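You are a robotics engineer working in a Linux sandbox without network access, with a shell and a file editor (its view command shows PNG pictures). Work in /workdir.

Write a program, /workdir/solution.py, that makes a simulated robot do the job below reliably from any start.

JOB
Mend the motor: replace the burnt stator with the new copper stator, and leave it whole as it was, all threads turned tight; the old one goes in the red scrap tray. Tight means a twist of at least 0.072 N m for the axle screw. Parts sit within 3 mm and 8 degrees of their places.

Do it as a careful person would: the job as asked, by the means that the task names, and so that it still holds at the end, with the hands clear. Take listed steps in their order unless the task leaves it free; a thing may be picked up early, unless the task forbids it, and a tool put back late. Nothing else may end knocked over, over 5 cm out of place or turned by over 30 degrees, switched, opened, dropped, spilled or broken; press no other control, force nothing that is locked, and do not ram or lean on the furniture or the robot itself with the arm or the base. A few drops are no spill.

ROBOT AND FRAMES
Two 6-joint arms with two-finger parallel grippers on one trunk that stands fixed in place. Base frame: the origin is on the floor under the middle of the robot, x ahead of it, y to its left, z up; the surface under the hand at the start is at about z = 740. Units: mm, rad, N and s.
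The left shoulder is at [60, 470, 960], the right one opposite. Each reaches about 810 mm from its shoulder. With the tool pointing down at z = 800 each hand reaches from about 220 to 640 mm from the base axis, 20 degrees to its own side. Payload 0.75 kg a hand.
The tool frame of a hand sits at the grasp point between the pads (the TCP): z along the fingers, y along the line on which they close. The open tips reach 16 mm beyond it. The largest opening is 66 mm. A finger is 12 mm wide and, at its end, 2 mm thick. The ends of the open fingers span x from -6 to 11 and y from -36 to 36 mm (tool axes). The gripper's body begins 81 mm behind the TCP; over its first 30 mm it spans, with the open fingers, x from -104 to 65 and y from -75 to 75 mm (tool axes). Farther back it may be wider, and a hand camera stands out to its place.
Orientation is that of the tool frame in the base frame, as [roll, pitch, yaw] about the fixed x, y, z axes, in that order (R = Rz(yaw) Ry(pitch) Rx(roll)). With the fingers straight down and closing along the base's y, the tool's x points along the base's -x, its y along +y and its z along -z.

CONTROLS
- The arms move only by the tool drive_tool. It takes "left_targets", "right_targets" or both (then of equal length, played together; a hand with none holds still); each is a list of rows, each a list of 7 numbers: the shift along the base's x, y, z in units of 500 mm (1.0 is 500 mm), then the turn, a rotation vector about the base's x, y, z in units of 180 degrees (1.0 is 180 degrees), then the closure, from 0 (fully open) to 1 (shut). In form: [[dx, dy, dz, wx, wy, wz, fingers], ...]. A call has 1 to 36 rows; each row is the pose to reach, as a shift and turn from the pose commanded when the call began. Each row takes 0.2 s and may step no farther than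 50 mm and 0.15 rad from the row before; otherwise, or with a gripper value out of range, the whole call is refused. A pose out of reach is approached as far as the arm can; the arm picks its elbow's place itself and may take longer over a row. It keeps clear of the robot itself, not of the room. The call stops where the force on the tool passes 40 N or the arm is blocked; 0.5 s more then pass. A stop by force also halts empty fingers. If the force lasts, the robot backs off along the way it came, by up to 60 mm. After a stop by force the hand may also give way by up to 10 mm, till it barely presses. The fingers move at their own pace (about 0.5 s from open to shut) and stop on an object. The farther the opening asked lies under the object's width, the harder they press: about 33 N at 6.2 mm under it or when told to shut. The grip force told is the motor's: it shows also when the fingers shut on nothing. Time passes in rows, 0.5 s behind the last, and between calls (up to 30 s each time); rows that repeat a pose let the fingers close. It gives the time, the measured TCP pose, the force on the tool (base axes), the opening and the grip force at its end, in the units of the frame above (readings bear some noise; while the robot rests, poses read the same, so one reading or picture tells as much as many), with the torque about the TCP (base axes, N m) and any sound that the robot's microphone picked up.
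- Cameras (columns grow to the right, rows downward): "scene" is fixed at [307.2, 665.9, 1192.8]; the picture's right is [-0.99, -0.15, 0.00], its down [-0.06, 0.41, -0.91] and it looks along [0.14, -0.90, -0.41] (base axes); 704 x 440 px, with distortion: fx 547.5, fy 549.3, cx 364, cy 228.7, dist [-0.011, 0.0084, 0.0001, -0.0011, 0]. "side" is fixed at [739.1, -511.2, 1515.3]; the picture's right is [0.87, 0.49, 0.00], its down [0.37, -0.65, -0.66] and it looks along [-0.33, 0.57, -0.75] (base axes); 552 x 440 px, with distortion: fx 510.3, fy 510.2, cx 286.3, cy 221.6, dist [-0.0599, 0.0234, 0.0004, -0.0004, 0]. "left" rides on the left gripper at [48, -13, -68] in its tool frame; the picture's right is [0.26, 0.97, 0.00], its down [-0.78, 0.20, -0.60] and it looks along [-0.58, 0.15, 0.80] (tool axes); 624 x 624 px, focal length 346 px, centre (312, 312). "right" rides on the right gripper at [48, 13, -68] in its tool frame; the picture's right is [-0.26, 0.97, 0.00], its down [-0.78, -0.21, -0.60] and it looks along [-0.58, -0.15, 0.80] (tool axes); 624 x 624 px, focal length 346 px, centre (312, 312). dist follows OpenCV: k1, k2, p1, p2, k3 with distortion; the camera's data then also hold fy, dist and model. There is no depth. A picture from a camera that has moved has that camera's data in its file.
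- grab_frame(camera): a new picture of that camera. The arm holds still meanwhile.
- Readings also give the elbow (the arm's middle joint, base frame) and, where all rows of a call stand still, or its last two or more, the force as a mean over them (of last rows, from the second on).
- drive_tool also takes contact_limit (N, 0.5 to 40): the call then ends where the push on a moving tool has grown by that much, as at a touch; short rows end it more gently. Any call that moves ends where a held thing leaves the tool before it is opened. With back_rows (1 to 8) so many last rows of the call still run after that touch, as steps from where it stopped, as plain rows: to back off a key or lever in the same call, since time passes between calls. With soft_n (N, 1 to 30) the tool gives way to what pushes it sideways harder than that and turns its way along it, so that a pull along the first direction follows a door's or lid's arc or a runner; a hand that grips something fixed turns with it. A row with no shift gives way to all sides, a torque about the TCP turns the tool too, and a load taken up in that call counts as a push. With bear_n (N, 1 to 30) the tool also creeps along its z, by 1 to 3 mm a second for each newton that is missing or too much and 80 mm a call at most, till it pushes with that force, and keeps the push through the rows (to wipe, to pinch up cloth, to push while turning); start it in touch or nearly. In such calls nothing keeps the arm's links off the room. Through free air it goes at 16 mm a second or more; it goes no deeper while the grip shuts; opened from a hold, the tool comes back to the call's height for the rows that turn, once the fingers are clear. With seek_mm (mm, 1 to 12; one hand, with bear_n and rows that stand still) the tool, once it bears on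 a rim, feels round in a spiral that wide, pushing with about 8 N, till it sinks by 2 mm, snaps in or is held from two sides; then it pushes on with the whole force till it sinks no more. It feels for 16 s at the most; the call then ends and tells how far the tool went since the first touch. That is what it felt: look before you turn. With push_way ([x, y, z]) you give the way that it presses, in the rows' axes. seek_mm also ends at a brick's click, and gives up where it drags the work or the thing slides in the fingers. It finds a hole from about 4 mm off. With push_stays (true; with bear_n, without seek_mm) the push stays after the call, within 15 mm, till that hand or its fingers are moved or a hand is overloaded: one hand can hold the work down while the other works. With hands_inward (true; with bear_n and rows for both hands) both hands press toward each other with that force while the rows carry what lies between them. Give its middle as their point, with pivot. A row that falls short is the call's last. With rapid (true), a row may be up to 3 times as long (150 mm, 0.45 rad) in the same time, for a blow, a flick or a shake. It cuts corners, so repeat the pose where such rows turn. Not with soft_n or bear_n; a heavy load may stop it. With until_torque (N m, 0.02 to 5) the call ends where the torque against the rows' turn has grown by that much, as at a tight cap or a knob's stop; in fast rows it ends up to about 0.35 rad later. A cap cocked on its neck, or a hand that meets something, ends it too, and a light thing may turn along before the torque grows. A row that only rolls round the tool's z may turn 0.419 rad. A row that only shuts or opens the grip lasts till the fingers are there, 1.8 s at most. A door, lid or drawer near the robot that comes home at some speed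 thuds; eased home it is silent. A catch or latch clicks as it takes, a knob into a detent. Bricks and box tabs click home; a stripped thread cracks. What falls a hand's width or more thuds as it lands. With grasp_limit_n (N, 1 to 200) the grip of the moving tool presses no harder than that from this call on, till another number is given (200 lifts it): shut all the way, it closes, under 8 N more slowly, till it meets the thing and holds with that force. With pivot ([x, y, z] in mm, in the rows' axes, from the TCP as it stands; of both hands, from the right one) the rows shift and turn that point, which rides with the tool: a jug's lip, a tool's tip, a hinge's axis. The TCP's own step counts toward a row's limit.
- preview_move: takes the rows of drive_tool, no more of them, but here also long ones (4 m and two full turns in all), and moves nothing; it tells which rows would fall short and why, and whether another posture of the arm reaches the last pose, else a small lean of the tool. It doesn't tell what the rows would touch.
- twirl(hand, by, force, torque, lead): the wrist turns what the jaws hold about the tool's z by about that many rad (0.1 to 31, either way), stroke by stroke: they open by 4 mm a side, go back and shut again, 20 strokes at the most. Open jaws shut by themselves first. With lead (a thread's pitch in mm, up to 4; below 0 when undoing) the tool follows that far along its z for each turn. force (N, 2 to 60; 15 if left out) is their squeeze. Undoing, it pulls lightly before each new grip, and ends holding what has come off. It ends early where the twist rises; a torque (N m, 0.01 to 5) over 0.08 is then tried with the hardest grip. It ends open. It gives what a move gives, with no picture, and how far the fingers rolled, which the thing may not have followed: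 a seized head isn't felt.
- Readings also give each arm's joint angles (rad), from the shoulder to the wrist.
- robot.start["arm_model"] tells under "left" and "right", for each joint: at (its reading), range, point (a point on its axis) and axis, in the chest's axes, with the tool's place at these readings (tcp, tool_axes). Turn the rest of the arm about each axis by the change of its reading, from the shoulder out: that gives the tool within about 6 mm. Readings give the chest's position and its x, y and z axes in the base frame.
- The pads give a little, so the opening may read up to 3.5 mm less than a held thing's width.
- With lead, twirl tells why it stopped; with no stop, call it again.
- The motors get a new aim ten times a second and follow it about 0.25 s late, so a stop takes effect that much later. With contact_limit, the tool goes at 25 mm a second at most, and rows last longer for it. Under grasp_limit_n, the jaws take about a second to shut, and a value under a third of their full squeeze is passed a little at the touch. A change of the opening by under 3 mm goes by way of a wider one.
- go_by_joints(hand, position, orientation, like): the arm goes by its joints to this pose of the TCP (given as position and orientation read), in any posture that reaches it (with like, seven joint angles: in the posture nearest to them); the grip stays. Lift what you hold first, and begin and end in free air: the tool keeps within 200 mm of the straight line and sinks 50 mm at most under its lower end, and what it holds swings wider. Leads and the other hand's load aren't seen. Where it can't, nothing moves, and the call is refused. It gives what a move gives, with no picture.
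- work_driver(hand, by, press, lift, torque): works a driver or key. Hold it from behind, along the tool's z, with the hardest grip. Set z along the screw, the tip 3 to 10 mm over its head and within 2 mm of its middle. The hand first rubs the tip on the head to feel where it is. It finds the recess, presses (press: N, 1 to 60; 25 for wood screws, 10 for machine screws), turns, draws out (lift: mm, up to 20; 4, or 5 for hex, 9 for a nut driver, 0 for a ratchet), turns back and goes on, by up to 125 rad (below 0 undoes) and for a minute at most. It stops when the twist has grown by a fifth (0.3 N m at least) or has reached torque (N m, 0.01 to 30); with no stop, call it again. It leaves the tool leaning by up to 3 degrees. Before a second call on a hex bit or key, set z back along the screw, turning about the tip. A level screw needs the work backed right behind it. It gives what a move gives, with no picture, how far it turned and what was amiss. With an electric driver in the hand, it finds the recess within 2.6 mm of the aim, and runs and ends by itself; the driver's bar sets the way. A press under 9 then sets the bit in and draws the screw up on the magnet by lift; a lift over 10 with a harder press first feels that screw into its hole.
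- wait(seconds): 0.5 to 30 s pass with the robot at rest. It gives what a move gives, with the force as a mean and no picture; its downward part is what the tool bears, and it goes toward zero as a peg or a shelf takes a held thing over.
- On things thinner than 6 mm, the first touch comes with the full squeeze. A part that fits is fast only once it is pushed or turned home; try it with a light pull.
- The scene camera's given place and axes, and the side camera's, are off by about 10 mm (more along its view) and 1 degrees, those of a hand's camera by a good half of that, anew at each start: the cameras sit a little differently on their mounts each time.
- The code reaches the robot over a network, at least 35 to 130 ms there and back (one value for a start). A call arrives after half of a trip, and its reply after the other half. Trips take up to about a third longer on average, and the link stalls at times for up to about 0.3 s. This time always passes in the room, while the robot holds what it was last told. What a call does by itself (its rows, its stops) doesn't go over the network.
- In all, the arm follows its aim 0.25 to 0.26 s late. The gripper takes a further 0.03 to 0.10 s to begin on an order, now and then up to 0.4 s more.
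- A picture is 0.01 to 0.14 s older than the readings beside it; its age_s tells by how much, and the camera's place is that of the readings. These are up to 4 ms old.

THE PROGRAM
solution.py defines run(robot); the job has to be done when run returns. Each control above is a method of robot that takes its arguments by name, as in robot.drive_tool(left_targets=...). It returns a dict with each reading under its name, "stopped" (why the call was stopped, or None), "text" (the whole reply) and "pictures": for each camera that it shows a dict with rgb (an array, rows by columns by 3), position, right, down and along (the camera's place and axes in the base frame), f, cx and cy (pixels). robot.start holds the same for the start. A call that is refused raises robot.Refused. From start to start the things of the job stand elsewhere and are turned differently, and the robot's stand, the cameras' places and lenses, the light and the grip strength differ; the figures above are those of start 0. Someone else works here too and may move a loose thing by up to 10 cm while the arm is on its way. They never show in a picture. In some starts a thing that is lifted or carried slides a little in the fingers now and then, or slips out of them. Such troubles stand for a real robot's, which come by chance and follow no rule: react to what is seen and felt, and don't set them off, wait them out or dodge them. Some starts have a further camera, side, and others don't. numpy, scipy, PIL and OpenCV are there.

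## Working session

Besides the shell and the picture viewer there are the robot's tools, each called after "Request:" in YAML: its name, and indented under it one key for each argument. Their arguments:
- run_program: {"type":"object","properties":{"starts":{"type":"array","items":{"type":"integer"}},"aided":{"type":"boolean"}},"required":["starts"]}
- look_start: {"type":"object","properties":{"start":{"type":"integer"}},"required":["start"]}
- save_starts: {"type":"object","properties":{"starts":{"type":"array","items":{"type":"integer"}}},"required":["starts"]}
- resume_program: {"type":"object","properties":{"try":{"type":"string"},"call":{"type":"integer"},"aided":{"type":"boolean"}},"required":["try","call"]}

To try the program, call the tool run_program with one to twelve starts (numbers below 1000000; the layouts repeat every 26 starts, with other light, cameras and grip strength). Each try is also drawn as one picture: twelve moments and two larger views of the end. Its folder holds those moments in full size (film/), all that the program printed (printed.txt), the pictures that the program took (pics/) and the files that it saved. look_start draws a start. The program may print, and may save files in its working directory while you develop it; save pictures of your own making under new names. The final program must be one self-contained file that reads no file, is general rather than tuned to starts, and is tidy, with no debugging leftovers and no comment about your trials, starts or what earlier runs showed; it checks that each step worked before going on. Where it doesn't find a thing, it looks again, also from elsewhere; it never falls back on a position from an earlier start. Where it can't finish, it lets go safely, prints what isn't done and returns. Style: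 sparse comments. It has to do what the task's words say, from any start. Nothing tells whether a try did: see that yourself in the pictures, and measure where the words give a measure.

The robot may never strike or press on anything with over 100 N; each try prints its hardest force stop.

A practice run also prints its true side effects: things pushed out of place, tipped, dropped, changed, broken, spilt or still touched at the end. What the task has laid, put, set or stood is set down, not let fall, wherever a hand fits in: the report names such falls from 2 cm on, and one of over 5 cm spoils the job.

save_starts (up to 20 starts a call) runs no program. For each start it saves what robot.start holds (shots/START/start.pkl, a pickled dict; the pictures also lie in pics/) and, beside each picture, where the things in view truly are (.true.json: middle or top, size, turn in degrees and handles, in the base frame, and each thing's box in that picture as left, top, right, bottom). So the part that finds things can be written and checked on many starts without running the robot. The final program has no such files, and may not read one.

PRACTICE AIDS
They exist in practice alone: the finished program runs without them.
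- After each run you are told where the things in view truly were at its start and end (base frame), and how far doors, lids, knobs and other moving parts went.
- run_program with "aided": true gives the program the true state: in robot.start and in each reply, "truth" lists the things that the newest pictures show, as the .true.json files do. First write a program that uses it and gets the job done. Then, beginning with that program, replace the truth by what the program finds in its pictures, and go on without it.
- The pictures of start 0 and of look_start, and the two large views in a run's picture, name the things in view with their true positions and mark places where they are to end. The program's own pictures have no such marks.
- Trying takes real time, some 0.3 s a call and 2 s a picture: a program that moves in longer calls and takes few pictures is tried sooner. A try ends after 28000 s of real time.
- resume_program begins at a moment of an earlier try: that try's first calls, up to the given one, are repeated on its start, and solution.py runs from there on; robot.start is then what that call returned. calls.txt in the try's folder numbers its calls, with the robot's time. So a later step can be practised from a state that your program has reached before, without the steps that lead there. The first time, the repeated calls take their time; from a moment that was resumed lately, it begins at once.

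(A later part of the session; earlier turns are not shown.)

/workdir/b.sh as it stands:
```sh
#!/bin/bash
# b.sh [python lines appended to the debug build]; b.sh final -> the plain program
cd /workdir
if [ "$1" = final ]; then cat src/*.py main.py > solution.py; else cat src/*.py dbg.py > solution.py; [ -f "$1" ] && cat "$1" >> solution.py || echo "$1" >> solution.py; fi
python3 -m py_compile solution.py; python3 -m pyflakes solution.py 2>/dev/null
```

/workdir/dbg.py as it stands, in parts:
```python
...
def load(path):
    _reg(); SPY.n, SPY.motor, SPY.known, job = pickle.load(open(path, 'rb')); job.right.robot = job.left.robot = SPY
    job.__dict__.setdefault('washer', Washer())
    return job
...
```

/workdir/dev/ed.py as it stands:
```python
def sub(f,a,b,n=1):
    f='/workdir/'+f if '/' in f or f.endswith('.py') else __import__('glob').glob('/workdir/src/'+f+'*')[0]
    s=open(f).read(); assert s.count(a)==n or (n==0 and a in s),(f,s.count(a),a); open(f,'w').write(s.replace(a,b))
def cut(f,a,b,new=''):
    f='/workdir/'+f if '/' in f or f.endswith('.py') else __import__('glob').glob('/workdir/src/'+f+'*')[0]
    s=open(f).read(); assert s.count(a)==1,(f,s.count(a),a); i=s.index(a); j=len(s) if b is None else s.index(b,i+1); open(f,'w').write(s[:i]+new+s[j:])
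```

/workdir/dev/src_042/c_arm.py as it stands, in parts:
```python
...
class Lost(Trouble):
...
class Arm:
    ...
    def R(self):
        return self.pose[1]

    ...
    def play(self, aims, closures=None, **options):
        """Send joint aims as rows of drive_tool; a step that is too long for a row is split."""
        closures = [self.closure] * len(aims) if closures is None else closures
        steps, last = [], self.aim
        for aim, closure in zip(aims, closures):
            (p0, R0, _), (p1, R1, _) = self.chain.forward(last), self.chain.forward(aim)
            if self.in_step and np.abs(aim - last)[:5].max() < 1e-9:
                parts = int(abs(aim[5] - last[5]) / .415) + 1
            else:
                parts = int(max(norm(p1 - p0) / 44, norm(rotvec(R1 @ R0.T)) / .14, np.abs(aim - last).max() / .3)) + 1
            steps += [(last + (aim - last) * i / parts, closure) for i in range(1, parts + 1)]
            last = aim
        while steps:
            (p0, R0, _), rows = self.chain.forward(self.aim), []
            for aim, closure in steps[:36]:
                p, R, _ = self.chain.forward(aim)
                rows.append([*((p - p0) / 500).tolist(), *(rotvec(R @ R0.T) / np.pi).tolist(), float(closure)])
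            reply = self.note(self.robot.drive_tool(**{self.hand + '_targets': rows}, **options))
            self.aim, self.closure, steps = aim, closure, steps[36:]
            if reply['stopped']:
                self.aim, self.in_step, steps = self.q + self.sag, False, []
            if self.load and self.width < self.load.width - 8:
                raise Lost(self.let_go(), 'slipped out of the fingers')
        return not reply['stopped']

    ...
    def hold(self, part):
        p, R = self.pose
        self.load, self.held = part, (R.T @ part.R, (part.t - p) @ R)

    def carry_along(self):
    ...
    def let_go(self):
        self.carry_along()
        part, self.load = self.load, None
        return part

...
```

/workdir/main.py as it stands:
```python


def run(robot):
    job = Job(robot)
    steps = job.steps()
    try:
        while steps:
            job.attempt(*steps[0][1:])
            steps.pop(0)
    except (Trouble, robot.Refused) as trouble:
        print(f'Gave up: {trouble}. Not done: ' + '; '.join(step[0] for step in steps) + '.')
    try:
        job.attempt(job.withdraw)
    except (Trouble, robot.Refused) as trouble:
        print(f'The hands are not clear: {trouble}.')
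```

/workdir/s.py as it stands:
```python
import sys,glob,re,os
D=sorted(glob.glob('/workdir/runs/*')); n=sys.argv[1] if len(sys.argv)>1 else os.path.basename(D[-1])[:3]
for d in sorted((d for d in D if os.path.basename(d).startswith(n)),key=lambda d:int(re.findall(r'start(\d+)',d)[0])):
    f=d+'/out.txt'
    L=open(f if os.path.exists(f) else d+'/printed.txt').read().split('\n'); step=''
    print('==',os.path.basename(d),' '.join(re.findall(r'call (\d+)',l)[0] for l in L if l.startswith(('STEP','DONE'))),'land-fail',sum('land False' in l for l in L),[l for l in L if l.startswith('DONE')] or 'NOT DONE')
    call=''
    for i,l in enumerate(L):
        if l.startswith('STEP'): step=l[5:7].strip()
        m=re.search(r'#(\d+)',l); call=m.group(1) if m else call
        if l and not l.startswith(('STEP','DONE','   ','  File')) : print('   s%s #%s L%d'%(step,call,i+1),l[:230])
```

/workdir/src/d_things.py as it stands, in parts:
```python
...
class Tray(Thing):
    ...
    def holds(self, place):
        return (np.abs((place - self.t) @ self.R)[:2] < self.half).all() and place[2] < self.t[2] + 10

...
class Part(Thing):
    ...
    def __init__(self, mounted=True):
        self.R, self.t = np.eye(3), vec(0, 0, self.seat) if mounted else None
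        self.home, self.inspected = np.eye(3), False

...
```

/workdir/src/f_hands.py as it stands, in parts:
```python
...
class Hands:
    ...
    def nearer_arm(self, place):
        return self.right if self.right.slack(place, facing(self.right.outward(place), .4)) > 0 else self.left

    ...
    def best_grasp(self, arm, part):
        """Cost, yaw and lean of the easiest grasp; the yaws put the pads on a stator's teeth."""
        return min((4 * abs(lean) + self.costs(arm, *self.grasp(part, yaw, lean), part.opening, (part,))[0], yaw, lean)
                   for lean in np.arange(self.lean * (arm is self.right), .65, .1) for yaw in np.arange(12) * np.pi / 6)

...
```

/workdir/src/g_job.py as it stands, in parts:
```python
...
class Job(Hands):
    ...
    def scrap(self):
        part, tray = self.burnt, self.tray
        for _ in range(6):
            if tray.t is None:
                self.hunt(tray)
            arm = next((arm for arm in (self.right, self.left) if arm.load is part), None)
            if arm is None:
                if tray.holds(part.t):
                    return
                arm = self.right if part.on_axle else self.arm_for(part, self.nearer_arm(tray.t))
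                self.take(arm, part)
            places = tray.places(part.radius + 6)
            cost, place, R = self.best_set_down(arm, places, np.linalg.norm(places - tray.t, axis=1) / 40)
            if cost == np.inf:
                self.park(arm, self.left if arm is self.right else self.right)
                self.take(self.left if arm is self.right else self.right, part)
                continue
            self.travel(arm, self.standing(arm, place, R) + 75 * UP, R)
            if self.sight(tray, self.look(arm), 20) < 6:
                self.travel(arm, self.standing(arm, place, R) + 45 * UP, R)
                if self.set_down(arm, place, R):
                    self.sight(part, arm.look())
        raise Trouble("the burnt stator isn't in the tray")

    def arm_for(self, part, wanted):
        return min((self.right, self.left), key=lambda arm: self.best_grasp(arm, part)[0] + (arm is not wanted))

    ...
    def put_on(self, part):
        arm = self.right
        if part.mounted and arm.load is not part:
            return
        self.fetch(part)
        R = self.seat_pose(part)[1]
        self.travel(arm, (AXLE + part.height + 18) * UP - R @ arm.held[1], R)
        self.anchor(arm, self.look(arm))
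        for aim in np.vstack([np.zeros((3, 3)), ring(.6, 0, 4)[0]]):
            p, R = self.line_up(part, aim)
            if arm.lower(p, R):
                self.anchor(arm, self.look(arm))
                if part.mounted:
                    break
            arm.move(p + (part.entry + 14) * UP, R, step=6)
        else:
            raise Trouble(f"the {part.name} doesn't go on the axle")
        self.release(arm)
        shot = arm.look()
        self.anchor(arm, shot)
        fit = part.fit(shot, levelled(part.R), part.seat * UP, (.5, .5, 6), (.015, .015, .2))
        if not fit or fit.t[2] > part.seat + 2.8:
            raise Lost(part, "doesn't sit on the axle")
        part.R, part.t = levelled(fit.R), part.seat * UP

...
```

```bash
cd /workdir; python3 s.py 049 | cut -c1-200; grep -h "fit washer" runs/049_start36/out.txt | awk 'NR%3==0' | cut -c1-170 | head -40
```

```text
== 049_start35 0 34 37 89 111 212 231 237 255 309 375 379 land-fail 0 ['DONE call 379, 571 s, real 872 s, cpu 75 s, 218 MB']
   s3 #110 L103 SABOTAGE 0 TRUE [ 89. -87.  -6.] y-90 t0 (0) TRUE [ 89. -88.   0.] y44 t3 (0)
   s4 #118 L109 the washer doesn't hold the screw over the axle; trying again
   s4 #118 L110   HUNT washer [ 0.  0. 67.]
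   s4 #144 L126 the washer isn't in the grip as it should be; trying again
   s4 #144 L127   HUNT washer [ 89.71 -90.01  -3.25]
   s4 #212 L191 MENDED TRUE [ 1.  0. 62.] y-137 t0 (0) TRUE [ 0.  0. 66.] y45 t0 (0)
   s5 #227 L207 SABOTAGE 1 TRUE [-1.  2. 64.] y-141 t12 (0) TRUE [-2.  4. 68.] y36 t32 (0)
   s6 #237 L214 MENDED TRUE [-1.  2. 64.] y-141 t12 (0) TRUE [-2.  4. 68.] y36 t32 (0)
   s7 #251 L230 SABOTAGE 2 TRUE [ 4.  8. 64.] y-152 t14 (0) TRUE [ 5. 10. 67.] y32 t32 (0)
   s8 #261 L236 the washer doesn't hold the screw over the axle; trying again
   s8 #261 L237   HUNT washer [ 0.  0. 67.]
   s8 #309 L294 MENDED TRUE [ 0.  0. 62.] y167 t0 (0) TRUE [ 0.  0. 66.] y-16 t0 (0)
== 049_start36 0 34 37 110 129 185 211 277 295 426 507 511 land-fail 0 ['DONE call 511, 759 s, real 1127 s, cpu 90 s, 214 MB']
   s2 #65 L54   #65 126s drive_tool {} stopped in row 15 (right hand): the held thing left the tool; the commanded pose is now the measured one []
   s3 #125 L107 SABOTAGE 1 TRUE [ 5. -3. 64.] y-91 t14 (0) TRUE [ 7. -5. 70.] y-84 t31 (0)
   s4 #135 L113 the washer doesn't hold the screw over the axle; trying again
   s4 #135 L114   HUNT washer [ 0.  0. 67.]
   s4 #185 L166 MENDED TRUE [ 0.  0. 62.] y-18 t0 (0) TRUE [-1. -2. 70.] y-20 t20 (0)
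   s5 #210 L187 SABOTAGE 0 TRUE [-104.   -4.   -6.] y-14 t0 (0) TRUE [-105.   -4.    0.] y-37 t0 (0)
   s6 #218 L193 the washer doesn't hold the screw over the axle; trying again
   s6 #218 L194   HUNT washer [ 0.  0. 67.]
   s6 #277 L257 MENDED TRUE [ 0.  0. 62.] y16 t0 (0) TRUE [ 2.  1. 70.] y-24 t18 (0)
   s7 #291 L273 SABOTAGE 2 TRUE [ 8.  4. 64.] y16 t14 (0) TRUE [10.  5. 68.] y-19 t18 (0)
   s8 #301 L279 the washer doesn't hold the screw over the axle; trying again
   s8 #301 L280   HUNT washer [ 0.  0. 67.]
   s8 #384 L368 the washer doesn't hold the screw over the axle; trying again
   s8 #384 L369   HUNT washer [ 0.  0. 67.]
   s8 #426 L416 MENDED TRUE [ 0.  0. 62.] y-59 t0 (0) TRUE [ 0.  0. 66.] y-89 t0 (0)
== 049_start38 0 34 37 96 119 170 188 285 304 310 428 432 land-fail 2 ['DONE call 432, 644 s, real 1009 s, cpu 76 s, 218 MB']
   s3 #118 L105 SABOTAGE 0 TRUE [ -16. -109.   -6.] y-91 t0 (0) TRUE [ -15. -109.    0.] y36 t18 (0)
   s4 #126 L111 the washer doesn't hold the screw over the axle; trying again
   s4 #126 L112   HUNT washer [ 0.  0. 67.]
   s4 #170 L155 MENDED TRUE [ 0.  0. 62.] y-121 t0 (0) TRUE [ 0.  0. 66.] y19 t0 (0)
   s5 #184 L171 SABOTAGE 2 TRUE [ 6. -2. 64.] y-120 t14 (0) TRUE [ 8. -3. 68.] y23 t16 (0)
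   s6 #194 L177 the washer doesn't hold the screw over the axle; trying again
   s6 #194 L178   HUNT washer [ 0.  0. 67.]
   s6 #285 L263 MENDED TRUE [ 0.  0. 62.] y-60 t0 (0) TRUE [ 0.  0. 66.] y99 t0 (0)
   s7 #300 L279 SABOTAGE 1 TRUE [ 0.  0. 62.] y-58 t0 (0) TRUE [ 1.  2. 70.] y96 t19 (0)
   s8 #310 L286 MENDED TRUE [ 0.  0. 62.] y-58 t0 (0) TRUE [ 1.  2. 70.] y96 t19 (0)
   s9 #369 L348   #369 563s drive_tool {} stopped in row 7 (right hand): the held thing left the tool; the commanded pose is now the measured one []
   s9 #397 L369   #397 599s drive_tool {} stopped in row 7 (right hand): the held thing left the tool; the commanded pose is now the measured one []
   s9 #414 L383   #414 618s drive_tool {} stopped in row 7 (right hand): the held thing left the tool; the commanded pose is now the measured one []
== 049_start41 0 34 37 105 125 206 259 352 371 377 481 485 land-fail 2 ['DONE call 485, 704 s, real 1038 s, cpu 82 s, 218 MB']
   s3 #121 L104 SABOTAGE 2 TRUE [ 8.  1. 64.] y-74 t14 (0) TRUE [10.  1. 68.] y115 t15 (0)
   s4 #131 L110 the washer doesn't hold the screw over the axle; trying again
   s4 #131 L111   HUNT washer [ 0.  0. 67.]
   s4 #151 L134 can't see how the washer lies in the fingers; trying again
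   s4 #153 L136 can't see how the washer lies in the fingers; trying again
   s4 #187 L175 the washer has turned in the fingers; trying again
   s4 #189 L176   #189 298s drive_tool {} stopped in row 5 (right hand): the held thing left the tool; the commanded pose is now the measured one []
   s4 #189 L177 the washer slipped out of the fingers; trying again
   s4 #189 L178   HUNT washer [ -1.2   -3.85 103.  ]
   s4 #206 L190 MENDED TRUE [ 0.  0. 62.] y-28 t0 (0) TRUE [ 0.  0. 66.] y172 t0 (0)
   s5 #225 L205   #225 348s drive_tool {} stopped in row 2 (right hand): the held thing left the tool; the commanded pose is now the measured one []
   s5 #225 L206 the washer slipped out of the fingers; trying again
   s5 #225 L207   HUNT washer [-1.94 -4.31 99.89]
   s5 #258 L234 SABOTAGE 0 TRUE [-103.   -3.   -6.] y-46 t0 (0) TRUE [-103.   -3.    0.] y-174 t0 (0)
   s6 #266 L240 the washer doesn't hold the screw over the axle; trying again
   s6 #266 L241   HUNT washer [ 0.  0. 67.]
   s6 #312 L289 the washer is not where it was; trying again
   s6 #312 L290   HUNT washer [-125.38  -29.15   -1.  ]
   s6 #352 L332 MENDED TRUE [ 0.  1. 62.] y139 t0 (0) TRUE [ 0.  0. 66.] y-28 t0 (0)
   s7 #367 L348 SABOTAGE 1 TRUE [ 3.  1. 64.] y137 t14 (0) TRUE [ 3.  1. 71.] y-28 t0 (0)
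   s8 #377 L354 MENDED TRUE [ 3.  1. 64.] y137 t14 (0) TRUE [ 3.  1. 71.] y-28 t0 (0)
   s9 #473 L440   #473 686s drive_tool {} stopped in row 7 (right hand): the held thing left the tool; the commanded pose is now the measured one []
      #118 fit washer m0.72 s0.54 n26 [-0.22 -0.39 67.53] d [-0.15 -0.21  1.07] [ 0.  -0.1] y-0.0 TRUE [ 0.  0. 62.] y-90 t0 (0)
      #143 fit washer m0.75 s0.77 n37 [ 3.77 -5.04 72.61] d [-1.72 -0.97  3.34] [ 3.8 11.1] y0.4 TRUE [ 5. -3. 64.] y-91 t14 (0)
      #150 fit washer m0.62 s0.71 n34 [ 6.21 -3.49 66.66] d [ 0.11 -0.04  2.66] [4.4 8.5] y0.3 TRUE [ 5. -3. 64.] y-91 t14 (0)
      #156 fit washer m0.48 s0.90 n26 [ 5.35 -3.58 86.02] d [ 0.01 -0.14 -0.23] [4.2 8.9] y0.0 TRUE [ 5. -3. 82.] y-90 t15 (0)
      #167 fit washer m0.50 s1.00 n29 [-0.01 -0.42 80.59] d [ 0.33  0.17 -0.67] [ 0.2 -1.1] y60.3 TRUE [-2. -1. 79.] y-28 t6 (0)
      #172 fit washer m0.50 s1.00 n29 [-0.12 -0.42 81.44] d [-0.17 -0.06  0.37] [-0.  0.] y60.1 TRUE [-2.  0. 80.] y-28 t6 (0)
      #179 fit washer m0.63 s0.75 n36 [ 0.03 -0.49 66.32] d [ 0.03 -0.49 -0.68] [-0.1  0. ] y59.7 TRUE [ 0.  0. 62.] y-18 t0 (0)
      #196 fit washer m0.64 s0.62 n30 [-0.22 -0.47 67.11] d [-0.19  0.01  0.39] [0.3 0. ] y-0.0 TRUE [ 0.  0. 62.] y-18 t0 (0)
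      #224 fit washer m0.86 s1.00 n36 [-103.28   -5.4     2.51] d [-0.19 -0.03 -1.49] [15.9 -0.6] y-0.1 TRUE [-104.   -4.   -6.] y-14 t0 (0)
      #231 fit washer m0.67 s0.77 n37 [-104.82   -4.46   -0.93] d [-0.94 -0.62  0.78] [-0.  -0.3] y0.0 TRUE [-104.   -4.   -6.] y-14 t0 (0)
      #239 fit washer m0.74 s0.96 n24 [-103.91   -5.35   18.86] d [ 0.28  0.21 -0.7 ] [  7.6 -13.4] y-1.0 TRUE [-103.   -5.   15.] y-15 t0 (0)
      #247 fit washer m0.77 s0.88 n42 [-113.78    8.17    0.87] d [-0.14 -1.72  1.87] [ 0.1 -0.1] y29.6 TRUE [-114.    8.   -6.] y15 t0 (0)
      #254 fit washer m0.56 s0.71 n34 [-114.55    8.23    0.38] d [-0.27  0.05  0.28] [ 0.2 -0.5] y29.6 TRUE [-114.    8.   -6.] y15 t0 (0)
      #261 fit washer m0.72 s0.96 n27 [ 0.48 -0.08 89.89] d [ 0.11  0.02 -0.25] [-0.2 -0.2] y30.3 TRUE [-1.  0. 87.] y16 t4 (0)
      #267 fit washer m0.64 s0.74 n20 [ 0.63 -0.18 66.27] d [-0.56 -0.08  1.  ] [-0.7  0.4] y29.9 TRUE [ 0.  0. 62.] y17 t2 (0)
      #281 fit washer m0.68 s0.73 n35 [ 0.42 -0.55 66.07] d [ 0.42 -0.55 -0.93] [-0.  -0.2] y0.0 TRUE [ 0.  0. 62.] y16 t0 (0)
      #307 fit washer m0.47 s0.69 n33 [ 9.08  3.22 67.29] d [1.11 0.13 0.29] [4.7 0.3] y0.0 TRUE [ 8.  4. 64.] y16 t14 (0)
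      #311 fit washer m0.61 s0.62 n30 [ 3.04  5.99 74.8 ] d [ 1.78  6.76 -2.64] [-10.1 -12.5] y1.1 TRUE [ 8.  4. 64.] y16 t14 (0)
      #321 fit washer m0.58 s0.52 n25 [ 3.62  2.55 72.23] d [ 0.7   0.45 -2.27] [ 3.1 -7.6] y-0.1 TRUE [ 8.  4. 64.] y16 t14 (0)
      #328 fit washer m0.77 s0.65 n17 [-102.84    9.73   39.44] d [ 0.33  0.05 -0.32] [-0.1  0.1] y-0.3 TRUE [-103.    9.   42.] y30 t7 (0)
      #340 fit washer m0.60 s0.81 n39 [-103.35    9.15    0.02] d [-0.26  0.37  0.61] [-0.2 -0.4] y-0.3 TRUE [-102.    9.   -6.] y30 t0 (0)
      #347 fit washer m0.93 s0.96 n25 [-103.4    18.35   37.38] d [ 0.01 -0.01 -0.27] [ 0.4 -0.2] y29.9 TRUE [-103.   18.   32.] y60 t13 (0)
      #356 fit washer m0.64 s0.77 n37 [-104.53   18.61    1.2 ] d [-0.79 -0.13  2.11] [-0.2 -0.2] y30.0 TRUE [-103.   18.   -6.] y60 t0 (0)
      #364 fit washer m0.70 s1.00 n28 [-102.61   17.73   17.75] d [ 1.62  0.61 -2.85] [ 1.4 -4.3] y30.1 TRUE [-103.   17.   14.] y60 t0 (0)
      #371 fit washer m0.73 s1.00 n28 [-0.15  0.47 80.05] d [ 0.08  0.03 -0.15] [-0.2 -1.2] y29.9 TRUE [-1.  0. 78.] y60 t5 (0)
      #374 fit washer m0.69 s0.64 n18 [ 0.97 -0.18 65.3 ] d [-0.14 -0.03  0.48] [ 0.1 -0.5] y29.9 TRUE [ 0.  0. 63.] y60 t3 (0)
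      #390 fit washer m0.76 s0.56 n27 [-5.9  -2.98 75.58] d [ 0.82  0.95 -1.42] [-7.3 -3.8] y29.8 TRUE [ 0.  0. 62.] y60 t0 (0)
      #397 fit washer m0.66 s0.65 n31 [ 0.8  -1.3  69.68] d [-0.79 -0.22  6.6 ] [-3.4 -4.2] y29.9 TRUE [ 0.  0. 62.] y60 t0 (0)
      #406 fit washer m0.79 s1.00 n26 [-0.36 -2.3  84.78] d [-0.78  0.46 -0.85] [1.1 2.5] y29.5 TRUE [-1. -1. 80.] y60 t0 (0)
      #410 fit washer m0.70 s0.85 n22 [ 0.61  0.49 86.74] d [-0.37 -0.18  0.65] [ 0.3 -0.2] y-90.2 TRUE [ 1.  1. 81.] y-60 t0 (0)
      #416 fit washer m0.73 s0.69 n18 [-0.32 -0.38 66.66] d [ 0.13  0.14 -0.27] [ 0.2 -1.7] y-90.0 TRUE [ 0.  0. 62.] y-59 t1 (0)
```

```bash
cd /workdir && cat > /tmp/e7.py <<'E'
exec(open('/workdir/dev/ed.py').read())
sub('c','''                raise Lost(self.let_go(), 'slipped out of the fingers')''','''                self.load.fell = True
                raise Lost(self.let_go(), 'slipped out of the fingers')''')
sub('c','''        self.load, self.held = part, (R.T @ part.R, (part.t - p) @ R)
''','''        self.load, self.held, part.fell = part, (R.T @ part.R, (part.t - p) @ R), False
''')
sub('d',"self.home, self.inspected = np.eye(3), False","self.home, self.inspected, self.fell = np.eye(3), False, False")
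sub('g','''                if tray.holds(part.t):
                    return
                arm = self.right if part.on_axle else self.arm_for(part, self.nearer_arm(tray.t))
''','''                arm = self.right if part.on_axle else self.arm_for(part, self.nearer_arm(tray.t))
                if tray.holds(part.t) and not (part.fell and self.best_grasp(arm, part)[0] < 2):
                    return
''')
sub('g',"        if part.mounted and arm.load is not part:\n","        if part.mounted and arm.load is not part and not part.fell:\n")
E
python3 /tmp/e7.py; ./b.sh "MAX_CALLS=900"
```

```text
(no output)
```

Request:
run_program:
  starts: [104,106,107,108,109,111,114,115]
  aided: true

```text
start 104: the program ran to its end; ended at 549 s after 353 calls; force stops 0; side effects: none; picture: runs/050_start104/film.png
truly, at the start (base frame, mm): copper stator middle [549.0, -199.0, 759.0], turned 110.0 degrees; ball bearing middle [515.0, -150.0, 798.0], turned -90.0 degrees; rotor bell middle [515.0, -150.0, 792.0], turned -90.0 degrees; brass cup washer middle [515.0, -150.0, 812.0], turned -90.0 degrees; axle screw middle [515.0, -150.0, 811.0], turned -90.0 degrees; burnt stator middle [515.0, -150.0, 784.0], turned -90.0 degrees; scrap top [397.0, 101.0, 744.0], turned -106.0 degrees; red scrap tray middle [397.0, 101.0, 756.0], turned -106.0 degrees; stator holder middle [530.0, 65.0, 749.0], turned -90.0 degrees; yellow screwdriver middle [385.0, -421.0, 824.0], turned -129.0 degrees; screwdriver holder middle [397.0, -406.0, 768.0], turned -129.0 degrees
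truly, at the end (base frame, mm): copper stator middle [515.0, -150.0, 784.0], turned -180.0 degrees; ball bearing middle [515.0, -150.0, 798.0], turned -88.0 degrees; rotor bell middle [515.0, -150.0, 792.0], turned -90.0 degrees; brass cup washer middle [515.0, -150.0, 812.0], turned 91.0 degrees; axle screw middle [515.0, -150.0, 811.0], turned 31.0 degrees; burnt stator middle [394.0, 81.0, 752.0], turned -57.0 degrees; scrap top [397.0, 101.0, 744.0], turned -106.0 degrees; yellow screwdriver middle [385.0, -421.0, 824.0], turned -129.0 degrees; screwdriver holder middle [397.0, -406.0, 768.0], turned -129.0 degrees; red scrap tray middle [397.0, 101.0, 756.0], turned -106.0 degrees

start 106: the program ran to its end; ended at 678 s after 468 calls; force stops 0; side effects: none; picture: runs/050_start106/film.png
truly, at the start (base frame, mm): copper stator middle [527.0, -3.0, 754.0], turned 79.0 degrees; rotor bell middle [465.0, -50.0, 792.0], turned -90.0 degrees; brass cup washer middle [465.0, -50.0, 812.0], turned -90.0 degrees; axle screw middle [465.0, -50.0, 811.0], turned -90.0 degrees; scrap top [350.0, 138.0, 744.0], turned -114.0 degrees; yellow screwdriver middle [415.0, -273.0, 824.0], turned -61.0 degrees; red scrap tray middle [350.0, 138.0, 756.0], turned -114.0 degrees; screwdriver holder middle [405.0, -256.0, 768.0], turned -61.0 degrees; stator holder middle [480.0, 165.0, 749.0], turned -90.0 degrees
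truly, at the end (base frame, mm): copper stator middle [465.0, -50.0, 784.0], turned 60.0 degrees; ball bearing middle [465.0, -50.0, 798.0], turned -73.0 degrees; rotor bell middle [465.0, -51.0, 792.0], turned -90.0 degrees; brass cup washer middle [465.0, -50.0, 812.0], turned -90.0 degrees; axle screw middle [465.0, -50.0, 811.0], turned 14.0 degrees; burnt stator middle [338.0, 117.0, 752.0], turned -91.0 degrees; scrap top [350.0, 138.0, 744.0], turned -114.0 degrees; yellow screwdriver middle [415.0, -273.0, 824.0], turned -61.0 degrees; screwdriver holder middle [405.0, -256.0, 768.0], turned -61.0 degrees; red scrap tray middle [350.0, 138.0, 756.0], turned -114.0 degrees; stator holder middle [480.0, 165.0, 749.0], turned -90.0 degrees

start 107: the program ran to its end; ended at 471 s after 316 calls; force stops 0; side effects: none; picture: runs/050_start107/film.png
truly, at the start (base frame, mm): copper stator middle [378.0, -125.0, 759.0], turned 11.0 degrees; ball bearing middle [415.0, -150.0, 798.0], turned -90.0 degrees; rotor bell middle [415.0, -150.0, 792.0], turned -90.0 degrees; brass cup washer middle [415.0, -150.0, 812.0], turned -90.0 degrees; axle screw middle [415.0, -150.0, 811.0], turned -90.0 degrees; burnt stator middle [415.0, -150.0, 784.0], turned -90.0 degrees; scrap top [321.0, -13.0, 744.0], turned -86.0 degrees; yellow screwdriver middle [366.0, -374.0, 824.0], turned -128.0 degrees; screwdriver holder middle [379.0, -358.0, 768.0], turned -128.0 degrees; red scrap tray middle [321.0, -13.0, 756.0], turned -86.0 degrees; motor leaflet middle [674.0, -211.0, 873.0], turned -97.0 degrees; stator holder middle [430.0, 65.0, 749.0], turned -90.0 degrees
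truly, at the end (base frame, mm): copper stator middle [415.0, -150.0, 784.0], turned 60.0 degrees; ball bearing middle [415.0, -150.0, 798.0], turned -102.0 degrees; rotor bell middle [415.0, -150.0, 792.0], turned -90.0 degrees; brass cup washer middle [415.0, -150.0, 812.0], turned -92.0 degrees; axle screw middle [415.0, -150.0, 811.0], turned 80.0 degrees; burnt stator middle [322.0, -11.0, 752.0], turned -90.0 degrees; scrap top [321.0, -13.0, 744.0], turned -86.0 degrees; yellow screwdriver middle [366.0, -374.0, 824.0], turned -128.0 degrees; screwdriver holder middle [379.0, -358.0, 768.0], turned -128.0 degrees

start 108: the program ran to its end; ended at 474 s after 322 calls; force stops 0; side effects: none; picture: runs/050_start108/film.png
truly, at the start (base frame, mm): copper stator middle [389.0, -235.0, 749.0], turned -105.0 degrees; rotor bell middle [515.0, -200.0, 792.0], turned -90.0 degrees; brass cup washer middle [515.0, -200.0, 812.0], turned -90.0 degrees; burnt stator middle [515.0, -200.0, 784.0], turned -90.0 degrees; scrap top [396.0, 90.0, 744.0], turned -111.0 degrees; yellow screwdriver middle [495.0, -416.0, 824.0], turned -123.0 degrees; red scrap tray middle [396.0, 90.0, 756.0], turned -111.0 degrees; screwdriver holder middle [506.0, -399.0, 768.0], turned -123.0 degrees; stator holder middle [530.0, 15.0, 749.0], turned -90.0 degrees
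truly, at the end (base frame, mm): copper stator middle [515.0, -200.0, 784.0], turned -120.0 degrees; ball bearing middle [515.0, -200.0, 798.0], turned -91.0 degrees; rotor bell middle [516.0, -200.0, 792.0], turned -90.0 degrees; brass cup washer middle [515.0, -200.0, 812.0], turned -90.0 degrees; axle screw middle [515.0, -200.0, 811.0], turned 69.0 degrees; burnt stator middle [396.0, 82.0, 752.0], turned -88.0 degrees; scrap top [396.0, 90.0, 744.0], turned -111.0 degrees; yellow screwdriver middle [495.0, -416.0, 824.0], turned -123.0 degrees; screwdriver holder middle [506.0, -399.0, 768.0], turned -123.0 degrees; red scrap tray middle [396.0, 90.0, 756.0], turned -111.0 degrees

start 109: the program ran to its end; ended at 574 s after 382 calls; force stops 0; side effects: none; picture: runs/050_start109/film.png
truly, at the start (base frame, mm): copper stator middle [475.0, -102.0, 759.0], turned -109.0 degrees; ball bearing middle [515.0, -100.0, 798.0], turned -90.0 degrees; rotor bell middle [515.0, -100.0, 792.0], turned -90.0 degrees; brass cup washer middle [515.0, -100.0, 812.0], turned -90.0 degrees; axle screw middle [515.0, -100.0, 811.0], turned -90.0 degrees; burnt stator middle [515.0, -100.0, 784.0], turned -90.0 degrees; scrap top [381.0, 55.0, 744.0], turned -81.0 degrees; yellow screwdriver middle [440.0, -221.0, 824.0], turned -54.0 degrees; red scrap tray middle [381.0, 55.0, 756.0], turned -81.0 degrees; screwdriver holder middle [428.0, -205.0, 768.0], turned -54.0 degrees; stator holder middle [530.0, 115.0, 749.0], turned -90.0 degrees
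truly, at the end (base frame, mm): copper stator middle [515.0, -100.0, 784.0], turned -59.0 degrees; ball bearing middle [515.0, -100.0, 798.0], turned -86.0 degrees; rotor bell middle [515.0, -100.0, 792.0], turned -91.0 degrees; brass cup washer middle [515.0, -100.0, 812.0], turned 152.0 degrees; axle screw middle [515.0, -100.0, 811.0], turned -3.0 degrees; burnt stator middle [376.0, 48.0, 752.0], turned -88.0 degrees; scrap top [381.0, 56.0, 744.0], turned -81.0 degrees; yellow screwdriver middle [440.0, -221.0, 824.0], turned -54.0 degrees; screwdriver holder middle [428.0, -205.0, 768.0], turned -54.0 degrees; red scrap tray middle [381.0, 56.0, 756.0], turned -81.0 degrees

start 111: the program ran to its end; ended at 474 s after 319 calls; force stops 0; side effects: none; picture: runs/050_start111/film.png
truly, at the start (base frame, mm): copper stator middle [399.0, -210.0, 749.0], turned 122.0 degrees; ball bearing middle [465.0, -150.0, 798.0], turned -90.0 degrees; rotor bell middle [465.0, -150.0, 792.0], turned -90.0 degrees; brass cup washer middle [465.0, -150.0, 812.0], turned -90.0 degrees; axle screw middle [465.0, -150.0, 811.0], turned -90.0 degrees; burnt stator middle [465.0, -150.0, 784.0], turned -90.0 degrees; scrap top [364.0, 79.0, 744.0], turned -71.0 degrees; yellow screwdriver middle [532.0, -371.0, 824.0], turned -72.0 degrees; red scrap tray middle [364.0, 79.0, 756.0], turned -71.0 degrees; screwdriver holder middle [526.0, -352.0, 768.0], turned -72.0 degrees; stator holder middle [480.0, 65.0, 749.0], turned -90.0 degrees; motor leaflet middle [724.0, -210.0, 873.0], turned -80.0 degrees
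truly, at the end (base frame, mm): copper stator middle [465.0, -150.0, 784.0], turned 120.0 degrees; ball bearing middle [465.0, -150.0, 798.0], turned -92.0 degrees; rotor bell middle [465.0, -150.0, 792.0], turned -91.0 degrees; brass cup washer middle [464.0, -150.0, 812.0], turned -90.0 degrees; axle screw middle [465.0, -150.0, 811.0], turned -31.0 degrees; burnt stator middle [364.0, 67.0, 752.0], turned -91.0 degrees; scrap top [364.0, 79.0, 744.0], turned -71.0 degrees; yellow screwdriver middle [532.0, -371.0, 824.0], turned -72.0 degrees; screwdriver holder middle [526.0, -352.0, 768.0], turned -72.0 degrees; red scrap tray middle [364.0, 79.0, 756.0], turned -71.0 degrees

start 114: the program ran to its end; ended at 573 s after 396 calls; force stops 0; side effects: none; picture: runs/050_start114/film.png
truly, at the start (base frame, mm): copper stator middle [590.0, -127.0, 749.0], turned 10.0 degrees; ball bearing middle [465.0, -100.0, 798.0], turned -90.0 degrees; rotor bell middle [465.0, -100.0, 792.0], turned -90.0 degrees; brass cup washer middle [465.0, -100.0, 812.0], turned -90.0 degrees; axle screw middle [465.0, -100.0, 811.0], turned -90.0 degrees; burnt stator middle [465.0, -100.0, 784.0], turned -90.0 degrees; scrap top [347.0, 216.0, 744.0], turned -57.0 degrees; yellow screwdriver middle [370.0, -292.0, 824.0], turned -80.0 degrees; screwdriver holder middle [366.0, -273.0, 768.0], turned -80.0 degrees; red scrap tray middle [347.0, 216.0, 756.0], turned -57.0 degrees; stator holder middle [480.0, 115.0, 749.0], turned -90.0 degrees; motor leaflet middle [765.0, -19.0, 873.0], turned -100.0 degrees
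truly, at the end (base frame, mm): copper stator middle [465.0, -100.0, 784.0], turned 0.0 degrees; ball bearing middle [465.0, -100.0, 798.0], turned -91.0 degrees; rotor bell middle [465.0, -101.0, 792.0], turned -90.0 degrees; brass cup washer middle [465.0, -100.0, 812.0], turned -90.0 degrees; axle screw middle [465.0, -100.0, 811.0], turned -33.0 degrees; burnt stator middle [346.0, 215.0, 752.0], turned -43.0 degrees; scrap top [347.0, 216.0, 744.0], turned -57.0 degrees; yellow screwdriver middle [370.0, -292.0, 824.0], turned -80.0 degrees; screwdriver holder middle [366.0, -273.0, 768.0], turned -80.0 degrees; red scrap tray middle [347.0, 216.0, 756.0], turned -57.0 degrees; stator holder middle [480.0, 115.0, 749.0], turned -90.0 degrees

start 115: the program ran to its end; ended at 516 s after 346 calls; force stops 0; side effects: none; picture: runs/050_start115/film.png
truly, at the start (base frame, mm): copper stator middle [588.0, -191.0, 749.0], turned 131.0 degrees; ball bearing middle [515.0, -150.0, 798.0], turned -90.0 degrees; rotor bell middle [515.0, -150.0, 792.0], turned -90.0 degrees; brass cup washer middle [515.0, -150.0, 812.0], turned -90.0 degrees; axle screw middle [515.0, -150.0, 811.0], turned -90.0 degrees; burnt stator middle [515.0, -150.0, 784.0], turned -90.0 degrees; scrap top [364.0, 58.0, 744.0], turned -101.0 degrees; yellow screwdriver middle [435.0, -307.0, 824.0], turned -54.0 degrees; red scrap tray middle [364.0, 58.0, 756.0], turned -101.0 degrees; stator holder middle [530.0, 65.0, 749.0], turned -90.0 degrees; screwdriver holder middle [424.0, -291.0, 768.0], turned -54.0 degrees; motor leaflet middle [777.0, -267.0, 873.0], turned -76.0 degrees
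truly, at the end (base frame, mm): copper stator middle [515.0, -150.0, 784.0], turned 120.0 degrees; ball bearing middle [515.0, -150.0, 798.0], turned -104.0 degrees; rotor bell middle [515.0, -151.0, 792.0], turned -90.0 degrees; brass cup washer middle [515.0, -150.0, 812.0], turned -90.0 degrees; axle screw middle [515.0, -150.0, 811.0], turned 31.0 degrees; burnt stator middle [360.0, 49.0, 752.0], turned -88.0 degrees; scrap top [364.0, 58.0, 744.0], turned -101.0 degrees; yellow screwdriver middle [435.0, -307.0, 824.0], turned -54.0 degrees; screwdriver holder middle [424.0, -291.0, 768.0], turned -54.0 degrees; red scrap tray middle [364.0, 58.0, 756.0], turned -101.0 degrees
```

```bash
cd /workdir && python3 s.py 050 | head -80 && wc -l src/*.py main.py dbg.py && cat b.sh
```

```text
== 050_start104 0 34 37 89 112 133 195 227 255 283 349 353 land-fail 0 ['DONE call 353, 549 s, real 761 s, cpu 60 s, 215 MB']
   s5 #150 L133 the scrap tray is not where it was; trying again
   s5 #150 L134   HUNT scrap tray [-115.12  253.5    18.64]
== 050_start106 0 34 37 107 128 151 178 279 314 346 463 468 land-fail 4 ['DONE call 468, 678 s, real 898 s, cpu 66 s, 220 MB']
   s9 #419 L362   #419 614s drive_tool {} stopped in row 13 (right hand): the held thing left the tool; the commanded pose is now the measured one []
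   s9 #436 L378   #436 634s drive_tool {} stopped in row 5 (right hand): the held thing left the tool; the commanded pose is now the measured one []
== 050_start107 0 36 39 87 107 127 150 180 208 232 312 316 land-fail 0 ['DONE call 316, 471 s, real 705 s, cpu 66 s, 222 MB']
== 050_start108 0 34 37 93 115 137 162 193 226 260 318 322 land-fail 1 ['DONE call 322, 474 s, real 656 s, cpu 55 s, 217 MB']
== 050_start109 0 35 39 100 122 145 170 214 251 277 377 382 land-fail 3 ['DONE call 382, 574 s, real 760 s, cpu 62 s, 216 MB']
   s6 #183 L155 the fingers don't get round the copper stator; trying again
   s9 #344 L311   #344 521s drive_tool {} stopped in row 15 (right hand): the held thing left the tool; the commanded pose is now the measured one []
   s9 #363 L327   #363 547s drive_tool {} stopped in row 7 (right hand): the held thing left the tool; the commanded pose is now the measured one []
== 050_start111 0 34 37 84 106 128 154 185 212 234 315 319 land-fail 0 ['DONE call 319, 474 s, real 688 s, cpu 64 s, 215 MB']
== 050_start114 0 34 37 105 129 150 191 224 258 282 392 396 land-fail 0 ['DONE call 396, 573 s, real 832 s, cpu 66 s, 218 MB']
   s2 #47 L42   #47 89s drive_tool {} stopped in row 14 (right hand): the held thing left the tool; the commanded pose is now the measured one []
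   s9 #335 L322   #335 497s drive_tool {} stopped in row 12 (right hand): the held thing left the tool; the commanded pose is now the measured one []
   s9 #357 L344   #357 525s drive_tool {} stopped in row 7 (right hand): the held thing left the tool; the commanded pose is now the measured one []
   s9 #373 L359   #373 543s drive_tool {} stopped in row 7 (right hand): the held thing left the tool; the commanded pose is now the measured one []
== 050_start115 0 35 39 91 114 136 160 220 261 284 342 346 land-fail 1 ['DONE call 346, 516 s, real 761 s, cpu 64 s, 218 MB']
  116 src/a_geom.py
  270 src/b_edges.py
  264 src/c_arm.py
  282 src/d_things.py
   97 src/e_bench.py
  286 src/f_hands.py
  292 src/g_job.py
   15 main.py
  115 dbg.py
 1737 total
#!/bin/bash
# b.sh [python lines appended to the debug build]; b.sh final -> the plain program
cd /workdir
if [ "$1" = final ]; then cat src/*.py main.py > solution.py; else cat src/*.py dbg.py > solution.py; [ -f "$1" ] && cat "$1" >> solution.py || echo "$1" >> solution.py; fi
python3 -m py_compile solution.py; python3 -m pyflakes solution.py 2>/dev/null
```

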